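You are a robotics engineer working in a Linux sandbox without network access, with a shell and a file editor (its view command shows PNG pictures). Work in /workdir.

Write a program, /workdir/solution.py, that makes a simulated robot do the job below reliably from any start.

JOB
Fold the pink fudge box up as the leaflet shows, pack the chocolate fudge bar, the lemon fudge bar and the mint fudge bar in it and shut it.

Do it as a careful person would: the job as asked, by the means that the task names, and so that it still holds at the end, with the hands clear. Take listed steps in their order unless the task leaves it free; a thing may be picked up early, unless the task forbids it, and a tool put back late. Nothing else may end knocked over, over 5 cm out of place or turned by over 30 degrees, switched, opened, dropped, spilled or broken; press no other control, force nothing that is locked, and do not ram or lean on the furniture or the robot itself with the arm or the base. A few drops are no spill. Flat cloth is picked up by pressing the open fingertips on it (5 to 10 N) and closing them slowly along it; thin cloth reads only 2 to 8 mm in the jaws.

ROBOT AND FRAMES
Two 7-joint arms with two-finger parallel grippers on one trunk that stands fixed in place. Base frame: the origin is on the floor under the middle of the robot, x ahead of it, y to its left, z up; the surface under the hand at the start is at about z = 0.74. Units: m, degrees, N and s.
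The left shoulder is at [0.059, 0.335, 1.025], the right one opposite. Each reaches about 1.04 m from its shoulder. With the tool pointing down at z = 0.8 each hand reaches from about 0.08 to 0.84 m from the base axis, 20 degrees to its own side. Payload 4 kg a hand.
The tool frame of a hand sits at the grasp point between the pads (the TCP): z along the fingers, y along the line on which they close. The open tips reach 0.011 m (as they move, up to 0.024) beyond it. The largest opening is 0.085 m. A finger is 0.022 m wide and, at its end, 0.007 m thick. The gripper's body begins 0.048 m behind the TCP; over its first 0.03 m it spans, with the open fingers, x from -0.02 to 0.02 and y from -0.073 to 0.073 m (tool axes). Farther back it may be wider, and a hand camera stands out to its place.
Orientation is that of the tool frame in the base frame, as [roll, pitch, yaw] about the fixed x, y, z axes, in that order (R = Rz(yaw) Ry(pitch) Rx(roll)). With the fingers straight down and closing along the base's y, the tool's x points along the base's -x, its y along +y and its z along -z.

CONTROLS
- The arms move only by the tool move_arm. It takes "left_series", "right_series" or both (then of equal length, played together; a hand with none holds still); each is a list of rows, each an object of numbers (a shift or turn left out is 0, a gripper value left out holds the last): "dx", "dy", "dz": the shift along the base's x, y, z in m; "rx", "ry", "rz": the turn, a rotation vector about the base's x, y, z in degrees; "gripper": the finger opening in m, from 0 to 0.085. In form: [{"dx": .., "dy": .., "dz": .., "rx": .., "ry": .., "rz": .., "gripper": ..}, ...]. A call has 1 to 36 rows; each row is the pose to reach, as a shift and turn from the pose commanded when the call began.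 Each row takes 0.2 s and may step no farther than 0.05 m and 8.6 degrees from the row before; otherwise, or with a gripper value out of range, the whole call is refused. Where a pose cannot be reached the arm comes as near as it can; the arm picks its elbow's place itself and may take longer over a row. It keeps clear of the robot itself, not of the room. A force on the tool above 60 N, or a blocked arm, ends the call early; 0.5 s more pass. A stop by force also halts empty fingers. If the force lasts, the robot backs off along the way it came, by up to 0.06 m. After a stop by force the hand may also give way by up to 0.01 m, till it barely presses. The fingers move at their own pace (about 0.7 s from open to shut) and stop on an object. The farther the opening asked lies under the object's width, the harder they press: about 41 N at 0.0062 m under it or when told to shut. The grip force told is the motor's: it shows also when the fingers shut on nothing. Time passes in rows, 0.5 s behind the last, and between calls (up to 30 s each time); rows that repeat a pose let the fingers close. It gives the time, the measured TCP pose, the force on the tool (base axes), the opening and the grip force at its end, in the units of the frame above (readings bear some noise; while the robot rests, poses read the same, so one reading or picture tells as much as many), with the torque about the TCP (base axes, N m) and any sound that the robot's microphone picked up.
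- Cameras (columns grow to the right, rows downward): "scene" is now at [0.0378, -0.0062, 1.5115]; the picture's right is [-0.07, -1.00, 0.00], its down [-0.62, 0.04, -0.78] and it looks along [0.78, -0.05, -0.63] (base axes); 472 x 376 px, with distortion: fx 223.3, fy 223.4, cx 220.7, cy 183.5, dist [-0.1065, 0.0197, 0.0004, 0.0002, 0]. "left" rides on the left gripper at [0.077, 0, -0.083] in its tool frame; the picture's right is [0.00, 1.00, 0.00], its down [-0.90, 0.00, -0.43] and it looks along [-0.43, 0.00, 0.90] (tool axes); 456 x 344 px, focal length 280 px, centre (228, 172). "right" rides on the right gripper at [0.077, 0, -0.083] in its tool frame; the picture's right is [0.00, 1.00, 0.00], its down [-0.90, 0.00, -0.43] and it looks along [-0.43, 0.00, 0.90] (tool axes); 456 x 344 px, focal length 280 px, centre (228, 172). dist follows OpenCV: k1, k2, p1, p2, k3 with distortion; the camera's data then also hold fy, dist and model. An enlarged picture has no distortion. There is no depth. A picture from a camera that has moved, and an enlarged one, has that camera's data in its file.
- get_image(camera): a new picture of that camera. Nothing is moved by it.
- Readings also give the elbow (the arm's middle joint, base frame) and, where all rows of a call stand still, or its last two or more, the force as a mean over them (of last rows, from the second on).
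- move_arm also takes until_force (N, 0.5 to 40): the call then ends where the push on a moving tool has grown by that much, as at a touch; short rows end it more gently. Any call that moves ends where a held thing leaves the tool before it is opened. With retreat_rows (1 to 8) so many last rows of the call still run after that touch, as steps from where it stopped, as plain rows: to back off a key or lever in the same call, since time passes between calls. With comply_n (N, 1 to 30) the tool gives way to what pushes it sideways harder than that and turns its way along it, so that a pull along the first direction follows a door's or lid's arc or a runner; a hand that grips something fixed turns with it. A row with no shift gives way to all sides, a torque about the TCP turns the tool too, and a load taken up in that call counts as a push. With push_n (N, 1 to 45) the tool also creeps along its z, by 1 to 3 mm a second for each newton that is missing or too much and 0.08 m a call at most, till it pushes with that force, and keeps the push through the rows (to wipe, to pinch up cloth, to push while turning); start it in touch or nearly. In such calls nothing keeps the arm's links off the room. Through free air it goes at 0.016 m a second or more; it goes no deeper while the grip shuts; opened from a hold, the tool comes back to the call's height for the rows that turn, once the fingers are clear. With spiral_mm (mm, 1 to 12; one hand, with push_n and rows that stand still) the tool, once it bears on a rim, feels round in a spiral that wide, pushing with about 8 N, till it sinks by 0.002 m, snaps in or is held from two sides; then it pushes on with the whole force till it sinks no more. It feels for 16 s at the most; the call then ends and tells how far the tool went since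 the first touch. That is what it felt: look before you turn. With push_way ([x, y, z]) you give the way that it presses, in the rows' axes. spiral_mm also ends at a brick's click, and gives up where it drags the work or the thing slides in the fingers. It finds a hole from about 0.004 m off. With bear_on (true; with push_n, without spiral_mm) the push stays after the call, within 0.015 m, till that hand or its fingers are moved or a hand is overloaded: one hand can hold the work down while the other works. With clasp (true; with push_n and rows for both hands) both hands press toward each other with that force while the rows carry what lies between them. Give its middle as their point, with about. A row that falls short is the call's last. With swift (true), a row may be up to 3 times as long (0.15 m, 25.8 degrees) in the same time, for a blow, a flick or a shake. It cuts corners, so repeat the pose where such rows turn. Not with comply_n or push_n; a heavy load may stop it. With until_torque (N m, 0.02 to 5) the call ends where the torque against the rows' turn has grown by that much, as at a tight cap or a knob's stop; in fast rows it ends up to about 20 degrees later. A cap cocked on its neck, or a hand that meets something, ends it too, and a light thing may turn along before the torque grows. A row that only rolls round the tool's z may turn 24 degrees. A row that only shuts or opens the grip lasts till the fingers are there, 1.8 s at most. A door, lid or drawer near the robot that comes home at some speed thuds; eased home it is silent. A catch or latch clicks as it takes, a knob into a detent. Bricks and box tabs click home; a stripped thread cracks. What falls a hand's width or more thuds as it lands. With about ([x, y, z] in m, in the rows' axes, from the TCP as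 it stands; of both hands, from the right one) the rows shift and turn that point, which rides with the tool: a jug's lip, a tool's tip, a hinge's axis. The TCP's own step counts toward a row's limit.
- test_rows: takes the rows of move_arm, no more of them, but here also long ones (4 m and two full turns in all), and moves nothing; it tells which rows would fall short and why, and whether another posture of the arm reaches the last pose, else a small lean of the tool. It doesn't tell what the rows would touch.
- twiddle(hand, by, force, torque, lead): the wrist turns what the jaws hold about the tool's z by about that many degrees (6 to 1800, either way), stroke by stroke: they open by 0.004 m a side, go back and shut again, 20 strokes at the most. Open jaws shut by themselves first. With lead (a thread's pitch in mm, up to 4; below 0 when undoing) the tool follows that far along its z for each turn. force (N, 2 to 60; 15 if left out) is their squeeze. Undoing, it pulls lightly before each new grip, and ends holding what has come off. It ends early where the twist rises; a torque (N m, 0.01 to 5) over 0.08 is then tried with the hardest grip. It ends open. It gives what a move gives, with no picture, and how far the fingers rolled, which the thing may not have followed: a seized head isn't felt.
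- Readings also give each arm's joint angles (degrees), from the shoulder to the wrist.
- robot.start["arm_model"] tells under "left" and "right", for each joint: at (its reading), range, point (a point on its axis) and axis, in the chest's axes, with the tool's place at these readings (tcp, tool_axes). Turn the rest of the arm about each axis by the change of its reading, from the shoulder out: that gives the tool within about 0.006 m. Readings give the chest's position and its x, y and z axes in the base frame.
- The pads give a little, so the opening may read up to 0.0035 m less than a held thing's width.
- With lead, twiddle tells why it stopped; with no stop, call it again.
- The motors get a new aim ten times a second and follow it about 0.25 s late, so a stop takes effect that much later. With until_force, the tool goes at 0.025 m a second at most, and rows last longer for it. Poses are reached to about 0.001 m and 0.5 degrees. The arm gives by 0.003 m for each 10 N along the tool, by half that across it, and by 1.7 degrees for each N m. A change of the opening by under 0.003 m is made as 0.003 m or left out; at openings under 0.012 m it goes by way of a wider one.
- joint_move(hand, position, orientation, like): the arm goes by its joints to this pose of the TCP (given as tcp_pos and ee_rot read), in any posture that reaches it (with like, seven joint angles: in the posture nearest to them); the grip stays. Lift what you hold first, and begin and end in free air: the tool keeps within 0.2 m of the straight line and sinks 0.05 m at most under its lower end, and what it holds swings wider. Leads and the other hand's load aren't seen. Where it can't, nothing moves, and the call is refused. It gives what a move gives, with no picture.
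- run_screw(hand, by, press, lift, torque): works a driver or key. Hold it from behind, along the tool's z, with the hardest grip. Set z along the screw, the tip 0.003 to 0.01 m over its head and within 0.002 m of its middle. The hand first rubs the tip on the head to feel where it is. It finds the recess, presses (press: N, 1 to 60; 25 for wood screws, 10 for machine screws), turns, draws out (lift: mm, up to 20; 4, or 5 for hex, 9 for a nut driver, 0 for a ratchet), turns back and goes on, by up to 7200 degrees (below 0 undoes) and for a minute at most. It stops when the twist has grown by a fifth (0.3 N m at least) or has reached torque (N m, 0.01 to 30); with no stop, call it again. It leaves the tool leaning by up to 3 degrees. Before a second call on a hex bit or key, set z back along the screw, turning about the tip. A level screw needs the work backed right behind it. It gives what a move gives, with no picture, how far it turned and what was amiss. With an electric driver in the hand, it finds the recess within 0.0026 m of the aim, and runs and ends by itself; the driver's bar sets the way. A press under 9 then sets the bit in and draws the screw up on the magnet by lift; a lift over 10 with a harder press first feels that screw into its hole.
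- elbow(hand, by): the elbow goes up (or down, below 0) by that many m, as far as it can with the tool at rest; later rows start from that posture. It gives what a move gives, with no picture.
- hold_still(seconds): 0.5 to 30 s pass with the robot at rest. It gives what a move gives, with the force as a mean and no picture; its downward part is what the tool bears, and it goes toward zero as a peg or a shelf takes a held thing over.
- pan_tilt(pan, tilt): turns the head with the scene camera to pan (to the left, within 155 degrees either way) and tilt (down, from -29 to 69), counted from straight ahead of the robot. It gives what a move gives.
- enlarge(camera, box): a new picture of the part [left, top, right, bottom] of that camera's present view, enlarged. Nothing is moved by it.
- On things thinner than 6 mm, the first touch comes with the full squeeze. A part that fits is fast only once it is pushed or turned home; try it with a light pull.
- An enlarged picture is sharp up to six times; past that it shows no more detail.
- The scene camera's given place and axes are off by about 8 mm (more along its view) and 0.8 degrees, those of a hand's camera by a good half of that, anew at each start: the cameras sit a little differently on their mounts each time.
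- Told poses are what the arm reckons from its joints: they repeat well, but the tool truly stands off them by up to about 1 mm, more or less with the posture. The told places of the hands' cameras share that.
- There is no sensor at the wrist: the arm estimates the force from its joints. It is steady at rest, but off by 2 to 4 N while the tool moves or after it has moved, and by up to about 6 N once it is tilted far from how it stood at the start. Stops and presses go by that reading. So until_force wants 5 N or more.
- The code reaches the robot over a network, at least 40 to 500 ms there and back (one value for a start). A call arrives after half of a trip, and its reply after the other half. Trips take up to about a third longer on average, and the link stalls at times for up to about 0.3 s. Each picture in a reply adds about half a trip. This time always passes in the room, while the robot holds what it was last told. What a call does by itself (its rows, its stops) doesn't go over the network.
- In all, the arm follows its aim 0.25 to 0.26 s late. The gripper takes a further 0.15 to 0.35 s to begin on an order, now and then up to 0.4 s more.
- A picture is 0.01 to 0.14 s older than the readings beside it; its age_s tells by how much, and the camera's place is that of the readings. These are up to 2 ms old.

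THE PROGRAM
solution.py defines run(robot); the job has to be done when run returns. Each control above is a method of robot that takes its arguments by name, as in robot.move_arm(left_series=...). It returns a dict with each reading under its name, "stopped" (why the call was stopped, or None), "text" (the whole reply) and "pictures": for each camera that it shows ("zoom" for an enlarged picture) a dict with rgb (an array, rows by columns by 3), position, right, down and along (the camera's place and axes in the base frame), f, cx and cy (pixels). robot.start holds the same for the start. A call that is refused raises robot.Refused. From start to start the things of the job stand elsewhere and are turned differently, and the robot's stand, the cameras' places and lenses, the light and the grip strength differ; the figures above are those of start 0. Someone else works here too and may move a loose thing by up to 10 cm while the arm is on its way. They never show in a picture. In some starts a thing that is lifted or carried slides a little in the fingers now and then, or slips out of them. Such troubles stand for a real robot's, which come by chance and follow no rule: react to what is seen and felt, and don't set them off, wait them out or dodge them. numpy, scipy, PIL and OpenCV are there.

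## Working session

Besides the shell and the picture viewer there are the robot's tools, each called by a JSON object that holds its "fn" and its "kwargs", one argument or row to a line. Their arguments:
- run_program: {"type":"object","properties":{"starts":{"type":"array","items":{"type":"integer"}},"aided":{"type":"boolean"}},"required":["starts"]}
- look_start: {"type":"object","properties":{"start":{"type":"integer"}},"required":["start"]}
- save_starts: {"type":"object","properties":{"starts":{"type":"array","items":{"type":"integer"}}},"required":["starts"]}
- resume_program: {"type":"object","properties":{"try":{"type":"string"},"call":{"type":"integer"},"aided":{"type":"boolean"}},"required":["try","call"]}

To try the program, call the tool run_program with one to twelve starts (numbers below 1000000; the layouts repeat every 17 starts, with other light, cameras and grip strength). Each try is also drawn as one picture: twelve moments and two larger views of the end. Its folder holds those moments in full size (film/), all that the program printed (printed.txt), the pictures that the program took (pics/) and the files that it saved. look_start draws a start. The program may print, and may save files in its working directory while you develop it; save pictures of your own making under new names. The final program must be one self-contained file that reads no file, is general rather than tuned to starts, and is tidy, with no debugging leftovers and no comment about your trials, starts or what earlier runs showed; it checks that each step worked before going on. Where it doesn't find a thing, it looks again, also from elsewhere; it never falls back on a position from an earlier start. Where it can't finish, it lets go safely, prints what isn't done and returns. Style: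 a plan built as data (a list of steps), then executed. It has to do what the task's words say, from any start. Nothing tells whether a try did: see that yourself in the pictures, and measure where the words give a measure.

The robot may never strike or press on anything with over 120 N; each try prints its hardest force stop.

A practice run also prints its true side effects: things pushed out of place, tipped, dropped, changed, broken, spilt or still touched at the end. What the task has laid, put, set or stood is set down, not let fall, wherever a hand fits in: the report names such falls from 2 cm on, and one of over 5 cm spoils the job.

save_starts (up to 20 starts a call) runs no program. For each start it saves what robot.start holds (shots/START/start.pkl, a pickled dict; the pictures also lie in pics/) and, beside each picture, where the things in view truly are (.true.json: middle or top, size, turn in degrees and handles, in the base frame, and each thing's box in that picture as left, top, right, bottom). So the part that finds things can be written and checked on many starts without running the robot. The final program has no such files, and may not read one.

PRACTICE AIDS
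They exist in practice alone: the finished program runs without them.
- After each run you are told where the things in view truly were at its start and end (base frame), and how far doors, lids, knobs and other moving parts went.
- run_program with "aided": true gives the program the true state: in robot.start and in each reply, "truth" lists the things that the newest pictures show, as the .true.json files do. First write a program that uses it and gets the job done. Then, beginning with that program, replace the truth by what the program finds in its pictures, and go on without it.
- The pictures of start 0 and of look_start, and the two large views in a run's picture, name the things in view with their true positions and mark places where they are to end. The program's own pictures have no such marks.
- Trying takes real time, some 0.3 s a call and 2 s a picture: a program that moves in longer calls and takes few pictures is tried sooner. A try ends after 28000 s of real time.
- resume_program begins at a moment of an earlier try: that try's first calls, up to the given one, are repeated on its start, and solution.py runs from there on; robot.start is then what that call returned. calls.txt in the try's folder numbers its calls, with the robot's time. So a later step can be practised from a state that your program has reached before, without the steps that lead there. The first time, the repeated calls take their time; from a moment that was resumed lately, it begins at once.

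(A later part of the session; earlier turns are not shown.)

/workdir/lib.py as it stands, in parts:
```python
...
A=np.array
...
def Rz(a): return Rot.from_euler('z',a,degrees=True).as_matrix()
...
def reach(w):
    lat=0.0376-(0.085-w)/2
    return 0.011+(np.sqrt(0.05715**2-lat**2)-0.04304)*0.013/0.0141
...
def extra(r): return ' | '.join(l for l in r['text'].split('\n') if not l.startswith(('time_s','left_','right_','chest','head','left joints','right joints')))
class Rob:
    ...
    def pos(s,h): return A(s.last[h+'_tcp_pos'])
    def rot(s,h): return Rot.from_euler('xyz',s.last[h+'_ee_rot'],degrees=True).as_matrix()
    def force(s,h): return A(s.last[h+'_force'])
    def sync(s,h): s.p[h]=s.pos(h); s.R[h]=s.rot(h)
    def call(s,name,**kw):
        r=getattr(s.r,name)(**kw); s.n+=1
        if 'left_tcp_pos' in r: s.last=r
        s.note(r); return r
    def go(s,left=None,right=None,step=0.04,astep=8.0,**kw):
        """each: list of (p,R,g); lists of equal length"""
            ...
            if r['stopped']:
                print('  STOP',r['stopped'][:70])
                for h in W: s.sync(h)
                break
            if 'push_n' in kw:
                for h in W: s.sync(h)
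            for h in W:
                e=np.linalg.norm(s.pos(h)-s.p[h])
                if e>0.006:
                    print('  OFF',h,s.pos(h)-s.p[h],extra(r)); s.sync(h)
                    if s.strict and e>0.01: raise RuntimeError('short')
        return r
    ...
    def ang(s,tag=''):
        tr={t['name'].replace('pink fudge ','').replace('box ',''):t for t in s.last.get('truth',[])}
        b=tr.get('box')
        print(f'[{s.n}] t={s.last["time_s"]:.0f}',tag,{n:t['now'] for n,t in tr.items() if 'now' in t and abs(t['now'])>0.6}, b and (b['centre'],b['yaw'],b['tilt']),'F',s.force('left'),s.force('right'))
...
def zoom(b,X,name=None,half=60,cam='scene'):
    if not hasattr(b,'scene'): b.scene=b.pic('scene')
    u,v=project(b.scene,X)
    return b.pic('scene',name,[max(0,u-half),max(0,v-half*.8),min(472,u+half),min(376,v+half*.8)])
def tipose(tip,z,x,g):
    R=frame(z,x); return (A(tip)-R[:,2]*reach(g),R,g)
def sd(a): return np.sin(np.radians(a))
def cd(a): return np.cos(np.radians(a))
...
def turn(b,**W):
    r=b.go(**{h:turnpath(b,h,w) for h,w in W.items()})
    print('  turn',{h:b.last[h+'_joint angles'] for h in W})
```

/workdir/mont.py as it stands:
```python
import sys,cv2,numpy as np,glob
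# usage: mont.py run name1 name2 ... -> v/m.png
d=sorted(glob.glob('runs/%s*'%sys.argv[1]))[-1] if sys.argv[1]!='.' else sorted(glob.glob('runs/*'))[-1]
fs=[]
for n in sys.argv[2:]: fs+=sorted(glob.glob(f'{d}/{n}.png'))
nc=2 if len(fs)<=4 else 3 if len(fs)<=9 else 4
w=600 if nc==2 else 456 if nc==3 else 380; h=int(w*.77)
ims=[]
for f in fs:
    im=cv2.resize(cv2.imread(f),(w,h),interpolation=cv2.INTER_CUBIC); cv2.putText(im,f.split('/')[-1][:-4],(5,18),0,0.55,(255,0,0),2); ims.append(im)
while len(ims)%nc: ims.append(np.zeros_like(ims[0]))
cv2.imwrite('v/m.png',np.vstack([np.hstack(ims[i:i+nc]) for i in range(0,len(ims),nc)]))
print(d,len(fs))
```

View /workdir/v/m.png

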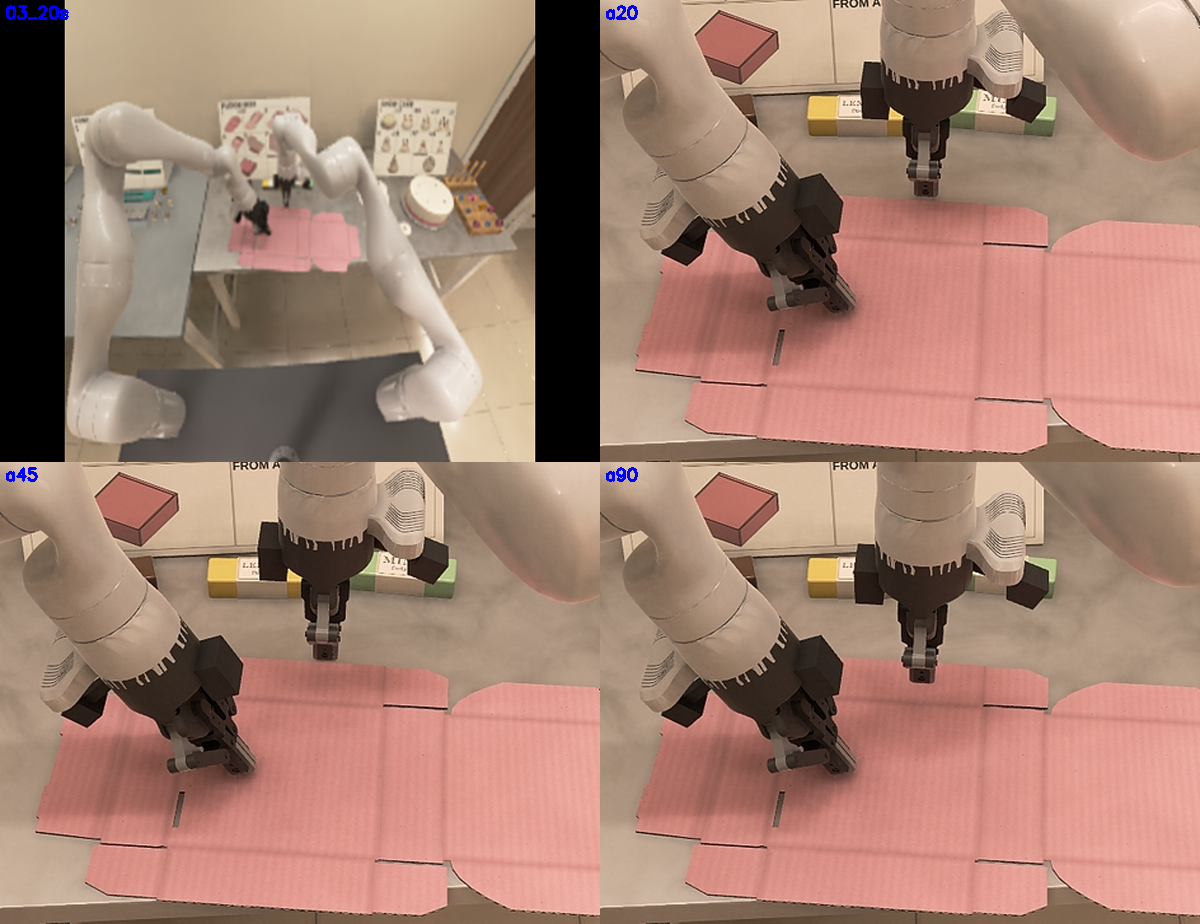

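```bash
cd /workdir; cat > solution.py <<'EOF'
import sys,os
sys.path.insert(0,'/workdir')
from lib import *
def run(robot):
    b=Rob(robot)
    box=b.T['box']; c=A(box['centre']); c[2]=0.74; B=Rz(box['yaw'])
    W=lambda x,y,z: c+B@A([x,y,z])
    P=lambda tip,z,x,g=0: tipose(W(*tip),B@A(z),B@A(x),g)
    zl=[0,sd(25),-cd(25)]
    turn(b,left=P((0,-0.1,0.2),zl,[0,-1,0]),right=P((0.03,0.2,0.2),[0,0,-1],[0,1,0]))
    b.go(left=P((0,-0.03,0.1),zl,[0,-1,0]),right=P((0.15,0.03,0.1),[0,0,-1],[0,1,0]))
    b.go(left=P((0,-0.03,0.012),zl,[0,-1,0]))
    b.go(left=P((0,-0.03,0.0),zl,[0,-1,0]),step=0.001,until_force=6)
    b.go(left=(b.p['left']-[0,0,0.008],)); b.ang('hold')
    R=lambda x,z: P(((x+0.007),0.03,z),[0,0,-1],[0,1,0])
    def st(tag): print(tag,(B.T@(b.pos('right')-c)-[0.007,0,0.0238])*1000,B.T@b.force('right'),b.T['box']['centre'],b.T.get('right side',{}).get('now'))
    b.go(right=[R(0.14,0.02),R(0.14,0.005)]); st('down')
    b.go(right=R(0.14,-0.003),step=0.001,until_force=5); st('touch')
    z0=b.pos('right')[2]-0.74-reach(0)
    b.go(right=R(0.14,z0)); zoom(b,W(0.135,0.03,0.01),'t0',half=20)
    for x in np.arange(0.136,0.1265,-0.001):
        b.go(right=[R(x,z0)]*3); st('%.4f'%x)
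    zoom(b,W(0.135,0.03,0.01),'t1',half=20)
    L=0.0516; h=x-L
    for a in range(4,50,5):
        b.go(right=[R(h+L*cd(a),z0+L*sd(a))]*2);
        if a in (9,24): zoom(b,W(0.125,0.03,0.01),'u%d'%a,half=25)
        st('a%d'%a)
EOF
```

```text
(no output)
```

{"fn": "run_program", "kwargs": {
  "starts": [13],
  "aided": true
}}

```text
start 13: the program ran to its end; ended at 48 s after 33 calls; force stops 0; side effects: fudge box is still touched; picture: runs/009_start13/film.png
truly, at the start (base frame, m): pink fudge box middle [0.631, 0.049, 0.741], turned -177.0 degrees; chocolate fudge bar middle [0.851, 0.257, 0.753], turned -70.0 degrees; pink fudge box inside top [0.631, 0.047, 0.743], turned -177.0 degrees; lemon fudge bar middle [0.852, 0.029, 0.753], turned 103.0 degrees; mint fudge bar middle [0.85, -0.125, 0.753], turned -90.0 degrees; pink fudge box right lid wing middle [0.545, -0.178, 0.741], turned to 0.0 degrees (shut 90.0, open 0.0); pink fudge box right back ear middle [0.529, -0.068, 0.741], turned to 0.0 degrees (shut 90.0, open 0.0); pink fudge box inner wall middle [0.623, 0.218, 0.741], turned to -0.0 degrees (shut 90.0, open 0.0); pink fudge box lid middle [0.641, -0.17, 0.741], turned to 0.0 degrees (shut 90.0, open 0.0); pink fudge box wall top middle [0.625, 0.19, 0.741], turned to -0.0 degrees (shut 90.0, open 0.0); pink fudge box lid flap middle [0.646, -0.272, 0.741], turned to 0.0 degrees (shut 90.0, open 0.0); pink fudge box right front ear middle [0.519, 0.156, 0.741], turned to -0.0 degrees (shut 90.0, open 0.0); pink fudge box front wall middle [0.626, 0.161, 0.741], turned to -0.0 degrees (shut 90.0, open 0.0); cake pillar middle [0.58, -0.395, 0.767], turned -90.0 degrees; pink fudge box back wall middle [0.636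, -0.063, 0.741], turned to -0.0 degrees (shut 90.0, open 0.0); cake pillar middle [0.648, -0.395, 0.767], turned -90.0 degrees
truly, at the end (base frame, m): pink fudge box middle [0.637, 0.049, 0.741], turned -176.0 degrees; chocolate fudge bar middle [0.851, 0.257, 0.753], turned -70.0 degrees; pink fudge box inside top [0.637, 0.048, 0.743], turned -176.0 degrees; lemon fudge bar middle [0.852, 0.029, 0.753], turned 103.0 degrees; pink fudge box right side middle [0.53, 0.042, 0.742], turned to 0.7 degrees (shut 90.0, open 0.0); pink fudge box front wall middle [0.629, 0.161, 0.742], turned to 0.0 degrees (shut 90.0, open 0.0); pink fudge box right back ear middle [0.537, -0.069, 0.742], turned to 0.0 degrees (shut 90.0, open 0.0); pink fudge box wall top middle [0.628, 0.19, 0.742], turned to -0.0 degrees (shut 90.0, open 0.0); pink fudge box left side middle [0.744, 0.056, 0.742], turned to 0.0 degrees (shut 90.0, open 0.0); pink fudge box right front ear middle [0.523, 0.155, 0.742], turned to 0.0 degrees (shut 90.0, open 0.0); pink fudge box inner wall middle [0.626, 0.219, 0.742], turned to -0.0 degrees (shut 90.0, open 0.0); pink fudge box left front ear middle [0.736, 0.168, 0.742], turned to 0.2 degrees (shut 90.0, open 0.0); pink fudge box back wall middle [0.644, -0.063, 0.741], turned to 0.0 degrees (shut 90.0, open 0.0); pink fudge box left back ear middle [0.751, -0.055, 0.742], turned to 0.0 degrees (shut 90.0, open 0.0); pink fudge box right lid wing middle [0.554, -0.179, 0.742], turned to -0.0 degrees (shut 90.0, open 0.0); pink fudge box lid middle [0.651, -0.17, 0.742], turned to -0.0 degrees (shut 90.0, open 0.0)
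truly, parts that move: pink fudge box right lid wing turns from 90 (shut) to 0 (open) degrees: 0 at the start, 0 to 0 on the way, -0 at the end; pink fudge box right back ear turns from 90 (shut) to 0 (open) degrees: 0 at the start, 0 to 0 on the way, 0 at the end; pink fudge box inner wall turns from 90 (shut) to 0 (open) degrees: -0 at the start, -0 to -0 on the way, -0 at the end; pink fudge box lid turns from 90 (shut) to 0 (open) degrees: 0 at the start, 0 to 0 on the way, -0 at the end; pink fudge box wall top turns from 90 (shut) to 0 (open) degrees: -0 at the start, -0 to -0 on the way, -0 at the end; pink fudge box lid flap turns from 90 (shut) to 0 (open) degrees: 0 at the start, 0 to 0 on the way, 0 at the end; pink fudge box right front ear turns from 90 (shut) to 0 (open) degrees: -0 at the start, -0 to -0 on the way, 0 at the end; pink fudge box front wall turns from 90 (shut) to 0 (open) degrees: -0 at the start, -0 to -0 on the way, 0 at the end
  turn {'left': [9.7, 39.1, 10.6, 71.6, -33.6, 71.0, -83.0], 'right': [26.6, 40.9, 18.2, 63.1, -12.0, 77.7, -97.1]}
  STOP stopped in row 10 (left hand): the force on the tool changed by as muc
  OFF left [0.0002 0.     0.0076] 
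[5] t=15 hold {} ([0.631, 0.049, 0.741], -177.0, 0) F [-3.9  0.9 13.2] [1.1 1.2 1.5]
down [140.2894  30.333    5.1   ] [-1.4762 -3.3273  1.9   ] [0.631, 0.049, 0.741] 0.0
touch [140.6626  29.8128  -2.8   ] [-0.457  -1.0776  0.5   ] [0.631, 0.049, 0.741] 0.0
0.1360 [136.1897  30.4478  -3.    ] [-0.0052 -0.0999  0.9   ] [0.631, 0.049, 0.741] 0.0
0.1350 [134.9757  30.211   -2.6   ] [-0.3096 -2.0867  0.9   ] [0.632, 0.049, 0.741] 0.0
0.1340 [134.0717  30.1582  -2.5   ] [-0.7514 -0.962   1.5   ] [0.632, 0.049, 0.741] 0.0
0.1330 [133.3622  29.9951  -2.4   ] [-1.876  -1.4037  0.    ] [0.632, 0.049, 0.741] 0.0
0.1320 [132.8472  29.7217  -2.8   ] [0.5202 0.3733 1.3   ] [0.632, 0.049, 0.741] 0.0
0.1310 [132.7473  29.7269  -2.8   ] [2.6435 0.7627 1.4   ] [0.632, 0.049, 0.741] 0.0
0.1300 [132.6474  29.7322  -2.8   ] [4.3674 1.173  2.1   ] [0.632, 0.049, 0.741] 0.0
0.1290 [132.5476  29.7374  -2.8   ] [5.8915 1.5938 2.7   ] [0.632, 0.049, 0.741] 0.0
0.1280 [132.4425  29.6428  -2.8   ] [7.4998 1.7098 3.5   ] [0.632, 0.049, 0.741] 0.0
0.1270 [132.4425  29.6428  -2.8   ] [8.9031 1.7364 4.2   ] [0.632, 0.049, 0.741] 0.0
  OFF right [-0.0056  0.0001 -0.0036] 
a4 [132.4425  29.6428  -2.8   ] [ 7.2425  0.6218 -1.1   ] [0.632, 0.049, 0.741] 0.0
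  OFF right [ 0.0062 -0.0003  0.0036] 
a9 [120.175   30.5861   8.9   ] [-2.139 -0.689  0.9  ] [0.637, 0.049, 0.741] 0.8
a14 [125.8254  29.4889   9.4   ] [-2.7434 -0.7575  1.8   ] [0.637, 0.049, 0.741] 0.8
a19 [124.422   29.4623  14.1   ] [-0.3362 -0.6833  1.8   ] [0.637, 0.049, 0.741] 0.8
a24 [123.5285  29.6092  18.3   ] [-1.0767 -3.3482  1.4   ] [0.637, 0.049, 0.741] 0.8
a29 [121.0267  29.6402  22.5   ] [-3.1429 -0.7365 -1.8   ] [0.637, 0.049, 0.741] 0.8
a34 [118.9086  29.3507  26.4   ] [-1.0405 -0.7466  0.1   ] [0.637, 0.049, 0.741] 0.7
a39 [116.102   29.2975  29.4   ] [ 0.3105 -1.7186  1.1   ] [0.637, 0.049, 0.741] 0.7
a44 [112.9906  29.1601  33.    ] [-3.2637 -1.1307  1.1   ] [0.637, 0.049, 0.741] 0.7
a49 [110.0945  29.3119  35.9   ] [-1.0619  0.7566  0.6   ] [0.637, 0.049, 0.741] 0.7
```

```bash
cd /workdir; python3 mont.py . t0 t1 u9 u24; python3 - <<'EOF'
s=open('lib.py').read()
s=s.replace("""                if e>0.006:
                    print('  OFF',h,s.pos(h)-s.p[h],extra(r)); s.sync(h)
                    if s.strict and e>0.01: raise RuntimeError('short')""","""                if 'out of reach' in r['text'] or e>0.02:
                    print('  OFF',h,s.pos(h)-s.p[h],extra(r))
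                    if s.strict and e>0.01: raise RuntimeError('short')""")
open('lib.py','w').write(s)
EOF
```

```text
runs/009_start13 4
```

View /workdir/v/m.png

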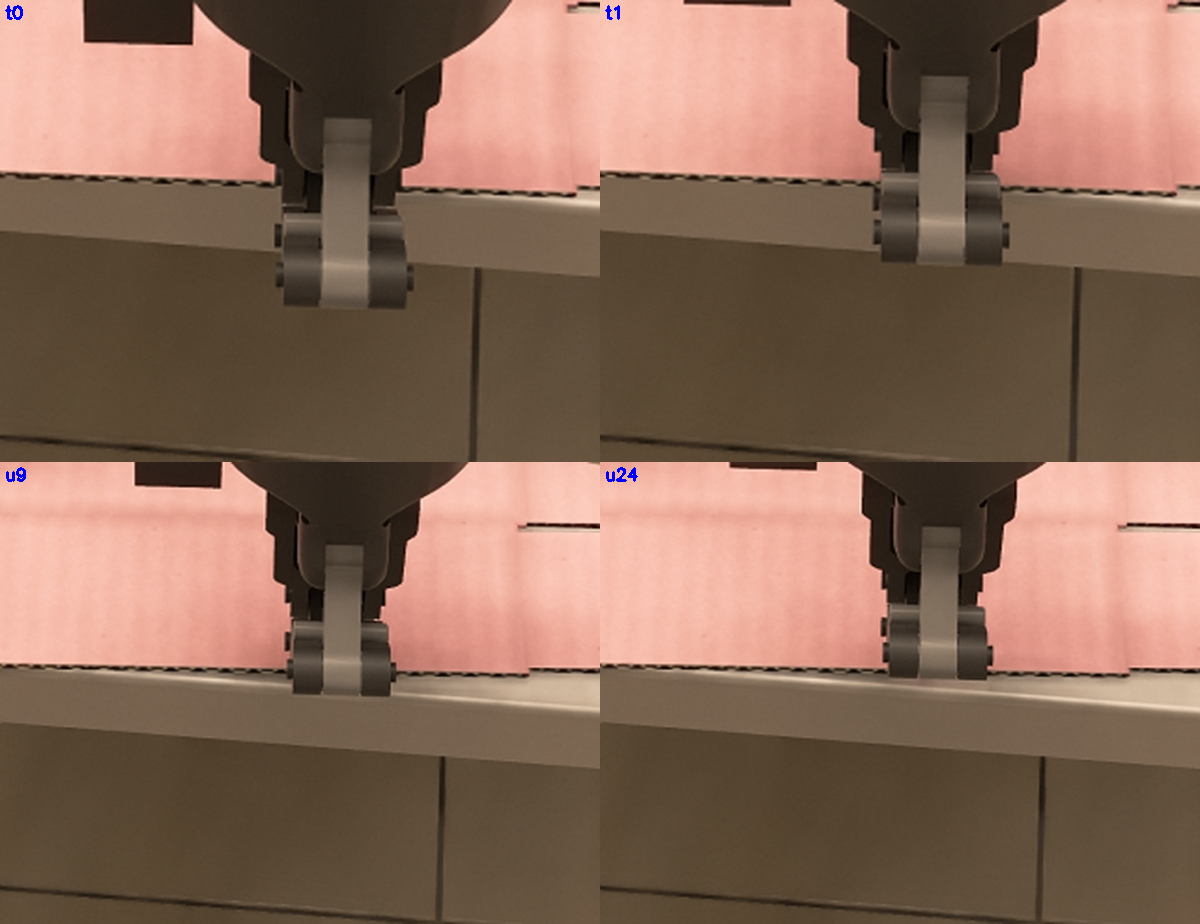

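```bash
cd /workdir; python3 - <<'EOF'
s=open('solution.py').read()
s=s.replace("zoom(b,W(0.135,0.03,0.01),'t0',half=20)","")
s=s.replace("np.arange(0.136,0.1265,-0.001)","np.arange(0.136,0.1285,-0.001)")
s=s.replace("""        if a in (9,24): zoom(b,W(0.125,0.03,0.01),'u%d'%a,half=25)
        st('a%d'%a)""","""        if a in (9,24,49): zoom(b,W(0.125,0.03,0.01),'u%d'%a,half=45)
        st('a%d'%a)
    b.go(right=R(0.16,0.04)); st('rel')""")
s=s.replace("b.go(right=R(0.14,z0)); ","z0+=0.0003; b.go(right=R(0.14,z0)); ")
open('solution.py','w').write(s)
EOF
```

```text
(no output)
```

{"fn": "run_program", "kwargs": {
  "starts": [0],
  "aided": true
}}

```text
start 0: the program ran to its end; ended at 41 s after 32 calls; force stops 0; side effects: fudge box is still touched; picture: runs/010_start0/film.png
truly, at the start (base frame, m): pink fudge box middle [0.633, 0.13, 0.741], turned 179.0 degrees; chocolate fudge bar middle [0.792, 0.218, 0.753], turned -78.0 degrees; pink fudge box inside top [0.633, 0.128, 0.743], turned 179.0 degrees; lemon fudge bar middle [0.806, 0.066, 0.753], turned -89.0 degrees; mint fudge bar middle [0.816, -0.294, 0.753], turned 15.0 degrees; pink fudge box right lid wing middle [0.531, -0.09, 0.741], turned to 0.0 degrees (shut 90.0, open 0.0); pink fudge box lid flap middle [0.626, -0.192, 0.741], turned to 0.0 degrees (shut 90.0, open 0.0); pink fudge box lid middle [0.628, -0.089, 0.741], turned to 0.0 degrees (shut 90.0, open 0.0); pink fudge box right front ear middle [0.528, 0.245, 0.741], turned to -0.0 degrees (shut 90.0, open 0.0); pink fudge box right side middle [0.525, 0.132, 0.741], turned to -0.0 degrees (shut 90.0, open 0.0); pink fudge box right back ear middle [0.523, 0.021, 0.741], turned to 0.0 degrees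 (shut 90.0, open 0.0); pink fudge box front wall middle [0.635, 0.242, 0.741], turned to -0.0 degrees (shut 90.0, open 0.0); cake pillar middle [0.53, -0.395, 0.767], turned -90.0 degrees; pink fudge box wall top middle [0.636, 0.271, 0.741], turned to -0.0 degrees (shut 90.0, open 0.0); cake pillar middle [0.598, -0.395, 0.767], turned -90.0 degrees; pink fudge box inner wall middle [0.636, 0.3, 0.741], turned to -0.0 degrees (shut 90.0, open 0.0)
truly, at the end (base frame, m): pink fudge box middle [0.635, 0.13, 0.741], turned 179.0 degrees; chocolate fudge bar middle [0.792, 0.218, 0.753], turned -78.0 degrees; pink fudge box inside top [0.635, 0.128, 0.743], turned 179.0 degrees; lemon fudge bar middle [0.806, 0.066, 0.753], turned -89.0 degrees; pink fudge box front wall middle [0.637, 0.242, 0.741], turned to 0.0 degrees (shut 90.0, open 0.0); pink fudge box right side middle [0.528, 0.132, 0.742], turned to 0.0 degrees (shut 90.0, open 0.0); pink fudge box wall top middle [0.637, 0.271, 0.742], turned to -0.0 degrees (shut 90.0, open 0.0); pink fudge box left side middle [0.742, 0.128, 0.742], turned to 0.0 degrees (shut 90.0, open 0.0); pink fudge box right back ear middle [0.526, 0.02, 0.742], turned to 0.0 degrees (shut 90.0, open 0.0); pink fudge box right front ear middle [0.53, 0.244, 0.742], turned to 0.0 degrees (shut 90.0, open 0.0); pink fudge box inner wall middle [0.638, 0.3, 0.742], turned to -0.0 degrees (shut 90.0, open 0.0); pink fudge box left front ear middle [0.744, 0.241, 0.742], turned to 0.0 degrees (shut 90.0, open 0.0); pink fudge box back wall middle [0.633, 0.018, 0.741], turned to 0.0 degrees (shut 90.0, open 0.0); pink fudge box left back ear middle [0.74, 0.017, 0.742], turned to 0.0 degrees (shut 90.0, open 0.0); pink fudge box right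 lid wing middle [0.535, -0.091, 0.741], turned to 0.0 degrees (shut 90.0, open 0.0); pink fudge box lid middle [0.632, -0.089, 0.741], turned to -0.0 degrees (shut 90.0, open 0.0)
truly, parts that move: pink fudge box right lid wing turns from 90 (shut) to 0 (open) degrees: 0 at the start, 0 to 0 on the way, 0 at the end; pink fudge box lid flap turns from 90 (shut) to 0 (open) degrees: 0 at the start, 0 to 0 on the way, 0 at the end; pink fudge box lid turns from 90 (shut) to 0 (open) degrees: 0 at the start, 0 to 0 on the way, -0 at the end; pink fudge box right front ear turns from 90 (shut) to 0 (open) degrees: -0 at the start, -0 to -0 on the way, 0 at the end; pink fudge box right side turns from 90 (shut) to 0 (open) degrees: -0 at the start, -0 to -0 on the way, 0 at the end; pink fudge box right back ear turns from 90 (shut) to 0 (open) degrees: 0 at the start, 0 to 0 on the way, 0 at the end; pink fudge box front wall turns from 90 (shut) to 0 (open) degrees: -0 at the start, -0 to -0 on the way, 0 at the end; pink fudge box wall top turns from 90 (shut) to 0 (open) degrees: -0 at the start, -0 to -0 on the way, -0 at the end
  turn {'left': [5.1, 42.2, 18.8, 66.8, -37.7, 80.4, -70.3], 'right': [34.6, 43.8, 20.1, 57.9, -14.0, 80.2, -108.1]}
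  STOP stopped in row 10 (left hand): the force on the tool changed by as muc
[5] t=16 hold {} ([0.633, 0.13, 0.741], 179.0, 0) F [-1.2  2.3 13. ] [-0.2  2.6 -1.5]
down [139.9098  29.3684   4.8   ] [-0.0825 -1.0016  0.3   ] [0.633, 0.13, 0.741] 0.0
  STOP stopped in row 8 (right hand): the force on the tool changed by as muc
touch [139.8116  29.2667   0.    ] [ 0.6191 -1.0894  1.2   ] [0.633, 0.13, 0.741] 0.0
0.1360 [136.1052  29.602    0.2   ] [ 0.3261 -1.4945 -0.8   ] [0.633, 0.13, 0.741] 0.0
0.1350 [134.8019  29.7793   0.2   ] [ 0.5121 -0.6912 -0.6   ] [0.633, 0.13, 0.741] 0.0
0.1340 [133.9003  29.8636   0.1   ] [ 0.4999  0.0087 -1.6   ] [0.633, 0.13, 0.741] 0.0
0.1330 [132.9022  29.7462   0.1   ] [ 0.1052 -0.2982 -2.    ] [0.633, 0.13, 0.741] 0.0
0.1320 [131.8936  30.2286   0.2   ] [ 0.3139 -0.7946 -2.2   ] [0.633, 0.13, 0.741] 0.0
0.1310 [131.0955  30.1147   0.2   ] [ 0.7069 -0.3877 -1.8   ] [0.633, 0.13, 0.741] 0.0
0.1300 [130.1939  30.199    0.3   ] [ 0.9086 -0.4842 -2.    ] [0.634, 0.13, 0.741] -0.0
0.1290 [129.394  30.185   0.5  ] [ 1.6085 -0.472  -2.2   ] [0.635, 0.13, 0.741] 0.0
a4 [128.0924  30.2623   3.5   ] [ 0.2279 -1.5963 -4.5   ] [0.635, 0.13, 0.741] 0.0
a9 [128.4906  30.3693   8.1   ] [ 0.2244 -1.3963 -3.3   ] [0.635, 0.13, 0.741] 0.0
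a14 [127.1978  29.9466  12.8   ] [-0.6877 -0.7121 -2.2   ] [0.635, 0.13, 0.741] 0.0
a19 [126.2962  30.0309  16.6   ] [ 0.6226 -1.2893 -2.3   ] [0.635, 0.13, 0.741] 0.0
a24 [124.3912  30.2977  21.3   ] [ 1.2277 -1.5788 -1.2   ] [0.635, 0.13, 0.741] 0.0
a29 [122.3055  29.4612  25.2   ] [-0.2895 -0.6051 -3.1   ] [0.635, 0.13, 0.741] 0.0
a34 [120.3006  29.7262  29.3   ] [ 0.6139 -0.7894 -2.1   ] [0.635, 0.13, 0.741] 0.0
a39 [117.1958  29.9721  32.7   ] [ 0.8453 -2.5856 -1.4   ] [0.635, 0.13, 0.741] 0.0
a44 [113.7894  30.3127  36.1   ] [ 1.233  -1.8788 -1.7   ] [0.635, 0.13, 0.741] 0.0
a49 [110.8863  30.462   38.8   ] [ 1.3033 -0.1773 -1.1   ] [0.635, 0.13, 0.741] 0.0
rel [159.8033  29.9157  39.9   ] [-0.1912 -0.5034 -2.    ] [0.635, 0.13, 0.741] 0.0
```

```bash
cd /workdir
cat > solution.py <<'EOF'
import sys,os
sys.path.insert(0,'/workdir')
from lib import *
def run(robot):
    b=Rob(robot)
    box=b.T['box']; c=A(box['centre']); c[2]=0.74; B=Rz(box['yaw'])
    W=lambda x,y,z: c+B@A([x,y,z])
    P=lambda tip,z,x,g=0: tipose(W(*tip),B@A(z),B@A(x),g)
    zl=[0,sd(25),-cd(25)]
    zr=[-sd(45),0,-cd(45)]
    turn(b,left=P((-0.04,-0.1,0.2),zl,[0,-1,0]),right=P((0.1,0.2,0.2),zr,[0,1,0]))
    b.go(left=P((-0.04,-0.03,0.012),zl,[0,-1,0]))
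    b.go(left=P((-0.04,-0.03,0.0),zl,[0,-1,0]),step=0.001,until_force=6)
    b.go(left=(b.p['left']-[0,0,0.004],)); b.ang('hold')
    b.go(left=(b.p['left']+B@A([0.035,0,0]),),step=0.005); b.ang('drag')
    b.go(left=(b.p['left']-[0,0,0.006],)); b.ang('hold')
    box=b.T['box']; c=A(box['centre']); c[2]=0.74; B=Rz(box['yaw'])
    R=lambda x,z: P((x,0.03,z),zr,[0,1,0])
    def st(tag): print(tag,(B.T@(b.pos('right')+b.rot('right')[:,2]*0.0238-c))*1000,B.T@b.force('right'),b.T['box']['centre'],b.T['box']['tilt'],[b.T.get(n,{}).get('now') for n in ('right side','right front ear','right back ear')])
    b.go(right=[R(0.16,0.1),R(0.16,-0.015),R(0.118,-0.015)]); zoom(b,W(0.125,0.0,0.01),'t0',half=45); st('under')
    def arc(a): return R(0.0816+0.036*cd(a)+0.008*sd(a),0.0015+0.036*sd(a)-0.008*cd(a))
    prev=0
    for top in (15,30,60,90,110,130):
        b.go(right=[arc(a) for a in np.arange(prev,top+1,5)]+[arc(top)]); zoom(b,W(0.1,0.0,0.01),f'a{top}',half=45); st(f'top {top}')
        prev=max(0,top-50)
        b.go(right=[arc(a) for a in np.arange(top,prev-1,-5)]+[arc(prev)]); st('back')
        b.call('hold_still',seconds=5); st('5s')
EOF
```

```text
(no output)
```

{"fn": "run_program", "kwargs": {
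  "starts": [13],
  "aided": true
}}

```text
start 13: the program ran to its end; ended at 96 s after 33 calls; force stops 0; side effects: fudge box is still touched; fudge box right side is still touched; picture: runs/011_start13/film.png
truly, at the start (base frame, m): pink fudge box middle [0.631, 0.049, 0.741], turned -177.0 degrees; chocolate fudge bar middle [0.851, 0.257, 0.753], turned -70.0 degrees; pink fudge box inside top [0.631, 0.047, 0.743], turned -177.0 degrees; lemon fudge bar middle [0.852, 0.029, 0.753], turned 103.0 degrees; mint fudge bar middle [0.85, -0.125, 0.753], turned -90.0 degrees; pink fudge box right lid wing middle [0.545, -0.178, 0.741], turned to 0.0 degrees (shut 90.0, open 0.0); pink fudge box right back ear middle [0.529, -0.068, 0.741], turned to 0.0 degrees (shut 90.0, open 0.0); pink fudge box inner wall middle [0.623, 0.218, 0.741], turned to -0.0 degrees (shut 90.0, open 0.0); pink fudge box lid middle [0.641, -0.17, 0.741], turned to 0.0 degrees (shut 90.0, open 0.0); pink fudge box wall top middle [0.625, 0.19, 0.741], turned to -0.0 degrees (shut 90.0, open 0.0); pink fudge box lid flap middle [0.646, -0.272, 0.741], turned to 0.0 degrees (shut 90.0, open 0.0); pink fudge box right front ear middle [0.519, 0.156, 0.741], turned to -0.0 degrees (shut 90.0, open 0.0); pink fudge box front wall middle [0.626, 0.161, 0.741], turned to -0.0 degrees (shut 90.0, open 0.0); cake pillar middle [0.58, -0.395, 0.767], turned -90.0 degrees; pink fudge box back wall middle [0.636, -0.063, 0.741], turned to -0.0 degrees (shut 90.0, open 0.0); cake pillar middle [0.648, -0.395, 0.767], turned -90.0 degrees
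truly, at the end (base frame, m): pink fudge box middle [0.618, 0.044, 0.741], turned -172.0 degrees; chocolate fudge bar middle [0.851, 0.257, 0.753], turned -70.0 degrees; pink fudge box inside top [0.619, 0.043, 0.743], turned -172.0 degrees; lemon fudge bar middle [0.852, 0.029, 0.753], turned 103.0 degrees; mint fudge bar middle [0.85, -0.125, 0.753], turned -90.0 degrees; pink fudge box right side middle [0.529, 0.032, 0.766], turned to 69.7 degrees (shut 90.0, open 0.0); pink fudge box front wall middle [0.603, 0.156, 0.742], turned to 0.2 degrees (shut 90.0, open 0.0); pink fudge box left side middle [0.724, 0.059, 0.742], turned to 1.3 degrees (shut 90.0, open 0.0); pink fudge box right back ear middle [0.544, -0.079, 0.765], turned to 0.1 degrees (shut 90.0, open 0.0); pink fudge box wall top middle [0.599, 0.184, 0.742], turned to -0.0 degrees (shut 90.0, open 0.0); pink fudge box left front ear middle [0.709, 0.17, 0.742], turned to 0.0 degrees (shut 90.0, open 0.0); pink fudge box inner wall middle [0.595, 0.212, 0.742], turned to -0.0 degrees (shut 90.0, open 0.0); pink fudge box right front ear middle [0.514, 0.144, 0.765], turned to 0.0 degrees (shut 90.0, open 0.0); pink fudge box back wall middle [0.633, -0.067, 0.741], turned to 0.0 degrees (shut 90.0, open 0.0); pink fudge box left back ear middle [0.739, -0.052, 0.742], turned to 0.0 degrees (shut 90.0, open 0.0); pink fudge box right lid wing middle [0.552, -0.189, 0.742], turned to 0.0 degrees (shut 90.0, open 0.0)
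truly, parts that move: pink fudge box right lid wing turns from 90 (shut) to 0 (open) degrees: 0 at the start, 0 to 0 on the way, 0 at the end; pink fudge box right back ear turns from 90 (shut) to 0 (open) degrees: 0 at the start, 0 to 0.1 on the way, 0.1 at the end; pink fudge box inner wall turns from 90 (shut) to 0 (open) degrees: -0 at the start, -0 to -0 on the way, -0 at the end; pink fudge box lid turns from 90 (shut) to 0 (open) degrees: 0 at the start, 0 to 0 on the way, 0 at the end; pink fudge box wall top turns from 90 (shut) to 0 (open) degrees: -0 at the start, -0 to -0 on the way, -0 at the end; pink fudge box lid flap turns from 90 (shut) to 0 (open) degrees: 0 at the start, 0 to 0 on the way, 0 at the end; pink fudge box right front ear turns from 90 (shut) to 0 (open) degrees: -0 at the start, -0 to -0 on the way, 0 at the end; pink fudge box front wall turns from 90 (shut) to 0 (open) degrees: -0 at the start, -0 to 0.2 on the way, 0.2 at the end
  turn {'left': [8.3, 44.7, 10.4, 60.7, -33.4, 75.8, -85.3], 'right': [-3.9, 22.2, -46.9, 127.9, 100.9, 38.6, 150.2]}
  STOP stopped in row 10 (left hand): the force on the tool changed by as muc
[4] t=14 hold {} ([0.631, 0.049, 0.741], -177.0, 0) F [-3.9  0.8  8. ] [ 3.6 -0.5 -1.3]
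[5] t=16 drag {} ([0.612, 0.047, 0.741], -175.0, 0) F [0.3 1.5 6.3] [ 4.5  0.6 -0.7]
[6] t=17 hold {} ([0.612, 0.047, 0.741], -175.0, 0) F [-3.2  3.9 15.6] [ 4.3  0.4 -1. ]
under [121.1686  29.9629 -16.4878] [ 3.3186  1.2154 -2.2   ] [0.617, 0.045, 0.741] 0 [7.7, 0.0, 0.1]
top 15 [118.9301  29.9551   1.9415] [-0.2864 -0.9788 -5.    ] [0.617, 0.045, 0.745] 2 [18.3, 0.0, 0.1]
back [119.2169  30.1576  -6.5291] [ 1.4656  2.9836 -1.6   ] [0.617, 0.045, 0.741] 0 [18.5, 0.0, 0.1]
5s [119.1086  30.0667  -6.5291] [ 1.3486  2.7931 -1.3   ] [0.618, 0.045, 0.741] 0 [18.5, 0.0, 0.1]
top 30 [117.2017  29.7048  11.5415] [-0.8057 -0.0299 -4.6   ] [0.618, 0.045, 0.745] 2 [27.4, 0.0, 0.1]
back [119.2262  29.4221  -4.8997] [ 1.8318 -0.8629 -0.7   ] [0.618, 0.045, 0.741] 0 [19.8, 0.0, 0.1]
5s [119.2262  29.4221  -4.9997] [ 1.9401 -0.772  -0.8   ] [0.618, 0.045, 0.741] 0 [19.8, 0.0, 0.1]
top 60 [106.7242  30.4501  27.6415] [-0.2602 -0.6799 -5.5   ] [0.618, 0.045, 0.745] 3 [48.3, 0.0, 0.1]
back [118.7281  29.4951   0.3003] [-1.9662  0.4732  0.    ] [0.618, 0.045, 0.741] 0 [24.5, 0.0, 0.1]
5s [118.9567  29.4483   0.2709] [-1.442   0.7285 -0.3   ] [0.618, 0.045, 0.741] 0 [24.4, 0.0, 0.1]
top 90 [90.3468 30.2475 36.9415] [-0.4545  0.5417 -2.9   ] [0.619, 0.044, 0.742] 0 [76.8, 0.0, 0.1]
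back [114.9371  29.3984  18.4709] [-4.7556  0.7172 -1.8   ] [0.619, 0.044, 0.741] 0 [41.9, 0.0, 0.1]
5s [114.9371  29.3984  18.6709] [-4.2662  0.574  -2.1   ] [0.618, 0.044, 0.741] 0 [42.1, 0.0, 0.1]
top 110 [78.037  28.6531 39.3709] [ 1.381  -1.4258  0.    ] [0.618, 0.044, 0.741] 0 [91.2, 0.0, 0.1]
back [106.9327  29.7266  28.4709] [-1.0485 -0.5106 -1.4   ] [0.618, 0.044, 0.741] 0 [55.3, 0.0, 0.1]
5s [106.8243  29.6357  28.6709] [-1.0659 -0.7098 -1.7   ] [0.618, 0.044, 0.741] 0 [55.5, 0.0, 0.1]
top 130 [64.9321 28.661  37.0298] [ 0.1856 -1.3212  2.4   ] [0.618, 0.044, 0.741] 0 [109.3, 0.0, 0.1]
back [96.6669 29.3908 35.2709] [-0.772  -1.9401 -0.1   ] [0.618, 0.044, 0.741] 0 [69.5, 0.0, 0.1]
5s [96.4764 29.5078 35.2709] [-0.3088 -2.3822 -0.5   ] [0.618, 0.044, 0.741] 0 [69.7, 0.0, 0.1]
```

```bash
cd /workdir; python3 mont.py . t0 a30 a90 a130; cat > solution.py <<'EOF'
import sys,os
sys.path.insert(0,'/workdir')
from lib import *
def run(robot):
    print(robot.start.keys())
    b=Rob(robot)
    box=b.T['box']; c=A(box['centre']); c[2]=0.74; B=Rz(box['yaw'])
    W=lambda x,y,z: c+B@A([x,y,z])
    P=lambda tip,z,x,g=0: tipose(W(*tip),B@A(z),B@A(x),g)
    zr=[-sd(45),0,-cd(45)]
    R=lambda x,z: P((x,0.03,z),zr,[0,1,0])
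    def st(tag): print(tag,(B.T@(b.pos('right')+b.rot('right')[:,2]*0.0238-c))*1000,B.T@b.force('right'),b.T['box']['centre'],b.T['box']['tilt'],[b.T.get(n,{}).get('now') for n in ('right side','right front ear','right back ear')])
    def arc(a): return R(0.0816+0.036*cd(a)+0.008*sd(a),0.0015+0.036*sd(a)-0.008*cd(a))
    zoom(b,W(0.1,0.0,0.01),half=45)
    b.go(right=[arc(a) for a in (70,60,50,40)]+[R(0.16,0.02)]); st('rel')
    b.call('hold_still',seconds=10); st('10s')
    for top,wait in ((150,0),(150,10),(170,0),(185,0)):
        b.go(right=[R(0.12,0.025)]+[arc(a) for a in np.arange(50,top+1,5)]+[arc(top)]); st(f'top {top}')
        if wait: b.call('hold_still',seconds=wait); st('held')
        b.go(right=[arc(a) for a in np.arange(top,40,-10)]+[R(0.16,0.02)]); st('rel')
        b.call('hold_still',seconds=10); st('10s')
EOF
```

```text
runs/011_start13 4
```

View /workdir/v/m.png

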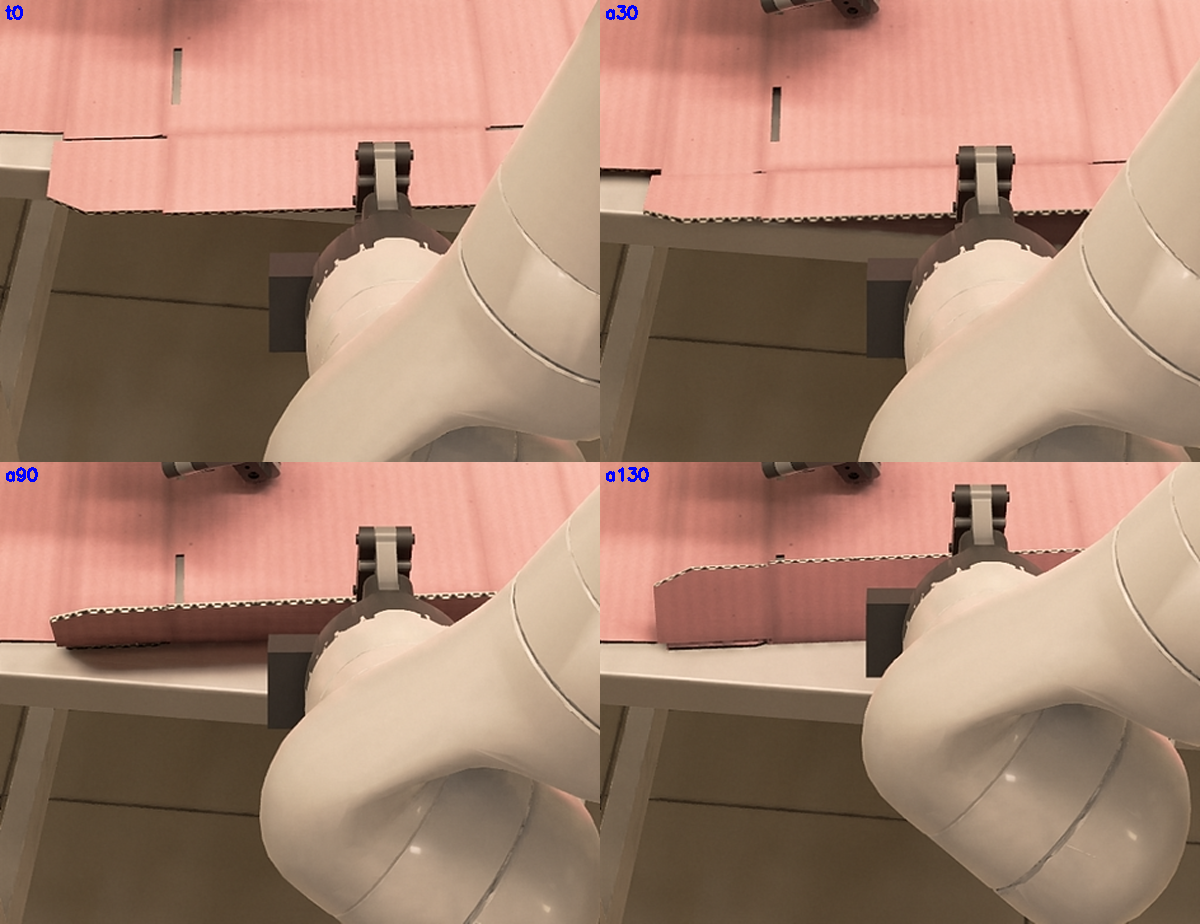

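{"fn": "resume_program", "kwargs": {
  "try": "runs/011_start13",
  "call": 33,
  "aided": true
}}

```text
start 13: the program ran to its end; ended at 203 s after 17 calls; force stops 0; side effects: fudge box is still touched; picture: runs/012_start13/film.png
truly, at the start (base frame, m): pink fudge box middle [0.631, 0.049, 0.741], turned -177.0 degrees; chocolate fudge bar middle [0.851, 0.257, 0.753], turned -70.0 degrees; pink fudge box inside top [0.631, 0.047, 0.743], turned -177.0 degrees; lemon fudge bar middle [0.852, 0.029, 0.753], turned 103.0 degrees; mint fudge bar middle [0.85, -0.125, 0.753], turned -90.0 degrees; pink fudge box right lid wing middle [0.545, -0.178, 0.741], turned to 0.0 degrees (shut 90.0, open 0.0); pink fudge box right back ear middle [0.529, -0.068, 0.741], turned to 0.0 degrees (shut 90.0, open 0.0); pink fudge box inner wall middle [0.623, 0.218, 0.741], turned to -0.0 degrees (shut 90.0, open 0.0); pink fudge box lid middle [0.641, -0.17, 0.741], turned to 0.0 degrees (shut 90.0, open 0.0); pink fudge box wall top middle [0.625, 0.19, 0.741], turned to -0.0 degrees (shut 90.0, open 0.0); pink fudge box lid flap middle [0.646, -0.272, 0.741], turned to 0.0 degrees (shut 90.0, open 0.0); pink fudge box right front ear middle [0.519, 0.156, 0.741], turned to -0.0 degrees (shut 90.0, open 0.0); pink fudge box front wall middle [0.626, 0.161, 0.741], turned to -0.0 degrees (shut 90.0, open 0.0); cake pillar middle [0.58, -0.395, 0.767], turned -90.0 degrees; pink fudge box back wall middle [0.636, -0.063, 0.741], turned to -0.0 degrees (shut 90.0, open 0.0); cake pillar middle [0.648, -0.395, 0.767], turned -90.0 degrees
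truly, at the end (base frame, m): pink fudge box middle [0.62, 0.045, 0.741], turned -171.0 degrees; chocolate fudge bar middle [0.851, 0.257, 0.753], turned -70.0 degrees; pink fudge box inside top [0.62, 0.043, 0.743], turned -171.0 degrees; lemon fudge bar middle [0.852, 0.029, 0.753], turned 103.0 degrees; mint fudge bar middle [0.85, -0.125, 0.753], turned -90.0 degrees; pink fudge box front wall middle [0.603, 0.156, 0.742], turned to 0.1 degrees (shut 90.0, open 0.0); pink fudge box left side middle [0.726, 0.061, 0.742], turned to 1.1 degrees (shut 90.0, open 0.0); pink fudge box right side middle [0.539, 0.033, 0.767], turned to 88.7 degrees (shut 90.0, open 0.0); pink fudge box wall top middle [0.599, 0.185, 0.742], turned to -0.1 degrees (shut 90.0, open 0.0); pink fudge box left front ear middle [0.709, 0.172, 0.742], turned to 0.1 degrees (shut 90.0, open 0.0); pink fudge box right back ear middle [0.539, -0.075, 0.767], turned to -34.2 degrees (shut 90.0, open 0.0); pink fudge box inner wall middle [0.595, 0.213, 0.742], turned to -0.0 degrees (shut 90.0, open 0.0); pink fudge box right front ear middle [0.506, 0.137, 0.767], turned to -34.2 degrees (shut 90.0, open 0.0); pink fudge box back wall middle [0.637, -0.066, 0.742], turned to 0.1 degrees (shut 90.0, open 0.0); pink fudge box left back ear middle [0.742, -0.05, 0.742], turned to 0.1 degrees (shut 90.0, open 0.0); pink fudge box lid middle [0.652, -0.172, 0.742], turned to -0.1 degrees (shut 90.0, open 0.0)
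truly, parts that move: pink fudge box right lid wing turns from 90 (shut) to 0 (open) degrees: 0 at the start, 0 to 0 on the way, 0 at the end; pink fudge box right back ear turns from 90 (shut) to 0 (open) degrees: 0 at the start, -57.2 to 0.1 on the way, -34.2 at the end; pink fudge box inner wall turns from 90 (shut) to 0 (open) degrees: -0 at the start, -0 to -0 on the way, -0 at the end; pink fudge box lid turns from 90 (shut) to 0 (open) degrees: 0 at the start, -0.1 to 0 on the way, -0.1 at the end; pink fudge box wall top turns from 90 (shut) to 0 (open) degrees: -0 at the start, -0.1 to -0 on the way, -0.1 at the end; pink fudge box lid flap turns from 90 (shut) to 0 (open) degrees: 0 at the start, 0 to 0 on the way, 0 at the end; pink fudge box right front ear turns from 90 (shut) to 0 (open) degrees: -0 at the start, -57.3 to -0 on the way, -34.2 at the end; pink fudge box front wall turns from 90 (shut) to 0 (open) degrees: -0 at the start, -0 to 0.2 on the way, 0.1 at the end
dict_keys(['stopped', 'text', 'time_s', 'left_tcp_pos', 'left_ee_rot', 'left_force', 'left_mean force', 'left_ft_torque', 'left_grip_width', 'left_grip_force', 'left_joint angles', 'left_elbow', 'right_tcp_pos', 'right_ee_rot', 'right_force', 'right_mean force', 'right_ft_torque', 'right_grip_width', 'right_grip_force', 'right_joint angles', 'right_elbow', 'chest position', 'chest axes', 'head pan, tilt', 'truth', 'pictures', 'arm_model'])
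rel [159.7079  30.4944  20.4003] [-2.0533  1.1974 -1.8   ] [0.618, 0.044, 0.741] 0 [57.0, 0.0, 0.1]
10s [159.4124  30.3968  20.2709] [-2.0533  1.1974 -1.5   ] [0.618, 0.044, 0.741] 0 [57.0, 0.0, 0.1]
top 150 [55.171  29.6936 29.3003] [2.5544 2.3675 2.    ] [0.618, 0.044, 0.741] 0 [135.4, -1.7, -1.7]
rel [159.7235  29.8864  20.3003] [-3.2508 -0.8559  0.4   ] [0.618, 0.044, 0.741] 0 [70.4, -1.2, -1.2]
10s [159.2299  29.8166  20.1709] [-4.2844 -0.3067  0.1   ] [0.618, 0.044, 0.741] 0 [70.4, -1.2, -1.2]
top 150 [55.5531 30.0479 28.1709] [ 2.0239 -0.6884  3.3   ] [0.618, 0.044, 0.741] 0 [135.9, -2.7, -2.7]
held [55.1709 30.2026 28.1709] [ 1.0615 -0.3511  3.1   ] [0.618, 0.044, 0.741] 0 [136.0, -3.0, -3.0]
rel [159.496   30.4232  20.5003] [-3.1132  0.8415 -0.7   ] [0.618, 0.044, 0.741] 0 [80.7, -1.1, -1.1]
10s [159.1153  30.4386  20.4709] [-3.2973  0.9683 -0.7   ] [0.618, 0.044, 0.741] 0 [80.7, -1.1, -1.1]
top 170 [48.7183 29.3677 23.648 ] [ 6.8666  2.8723 15.    ] [0.62, 0.045, 0.741] 0 [145.3, -23.0, -23.0]
rel [159.1851  29.8862  20.0297] [-1.442  -0.2013 -0.5   ] [0.62, 0.045, 0.741] 0 [83.7, -9.8, -9.8]
10s [158.8045  29.9016  20.0003] [-1.5395 -0.8945  0.1   ] [0.62, 0.045, 0.741] 0 [83.7, -9.8, -9.7]
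top 185 [46.6086 29.8877 17.7075] [ 7.7546  4.1613 17.2   ] [0.62, 0.045, 0.741] 0 [155.7, -57.3, -57.2]
rel [159.8628  30.4262  19.8297] [-3.6158 -2.0164  0.    ] [0.62, 0.045, 0.741] 0 [88.7, -34.2, -34.2]
10s [159.2562  30.2421  20.3003] [-4.0119 -1.9607  0.6   ] [0.62, 0.045, 0.741] 0 [88.7, -34.2, -34.2]
```

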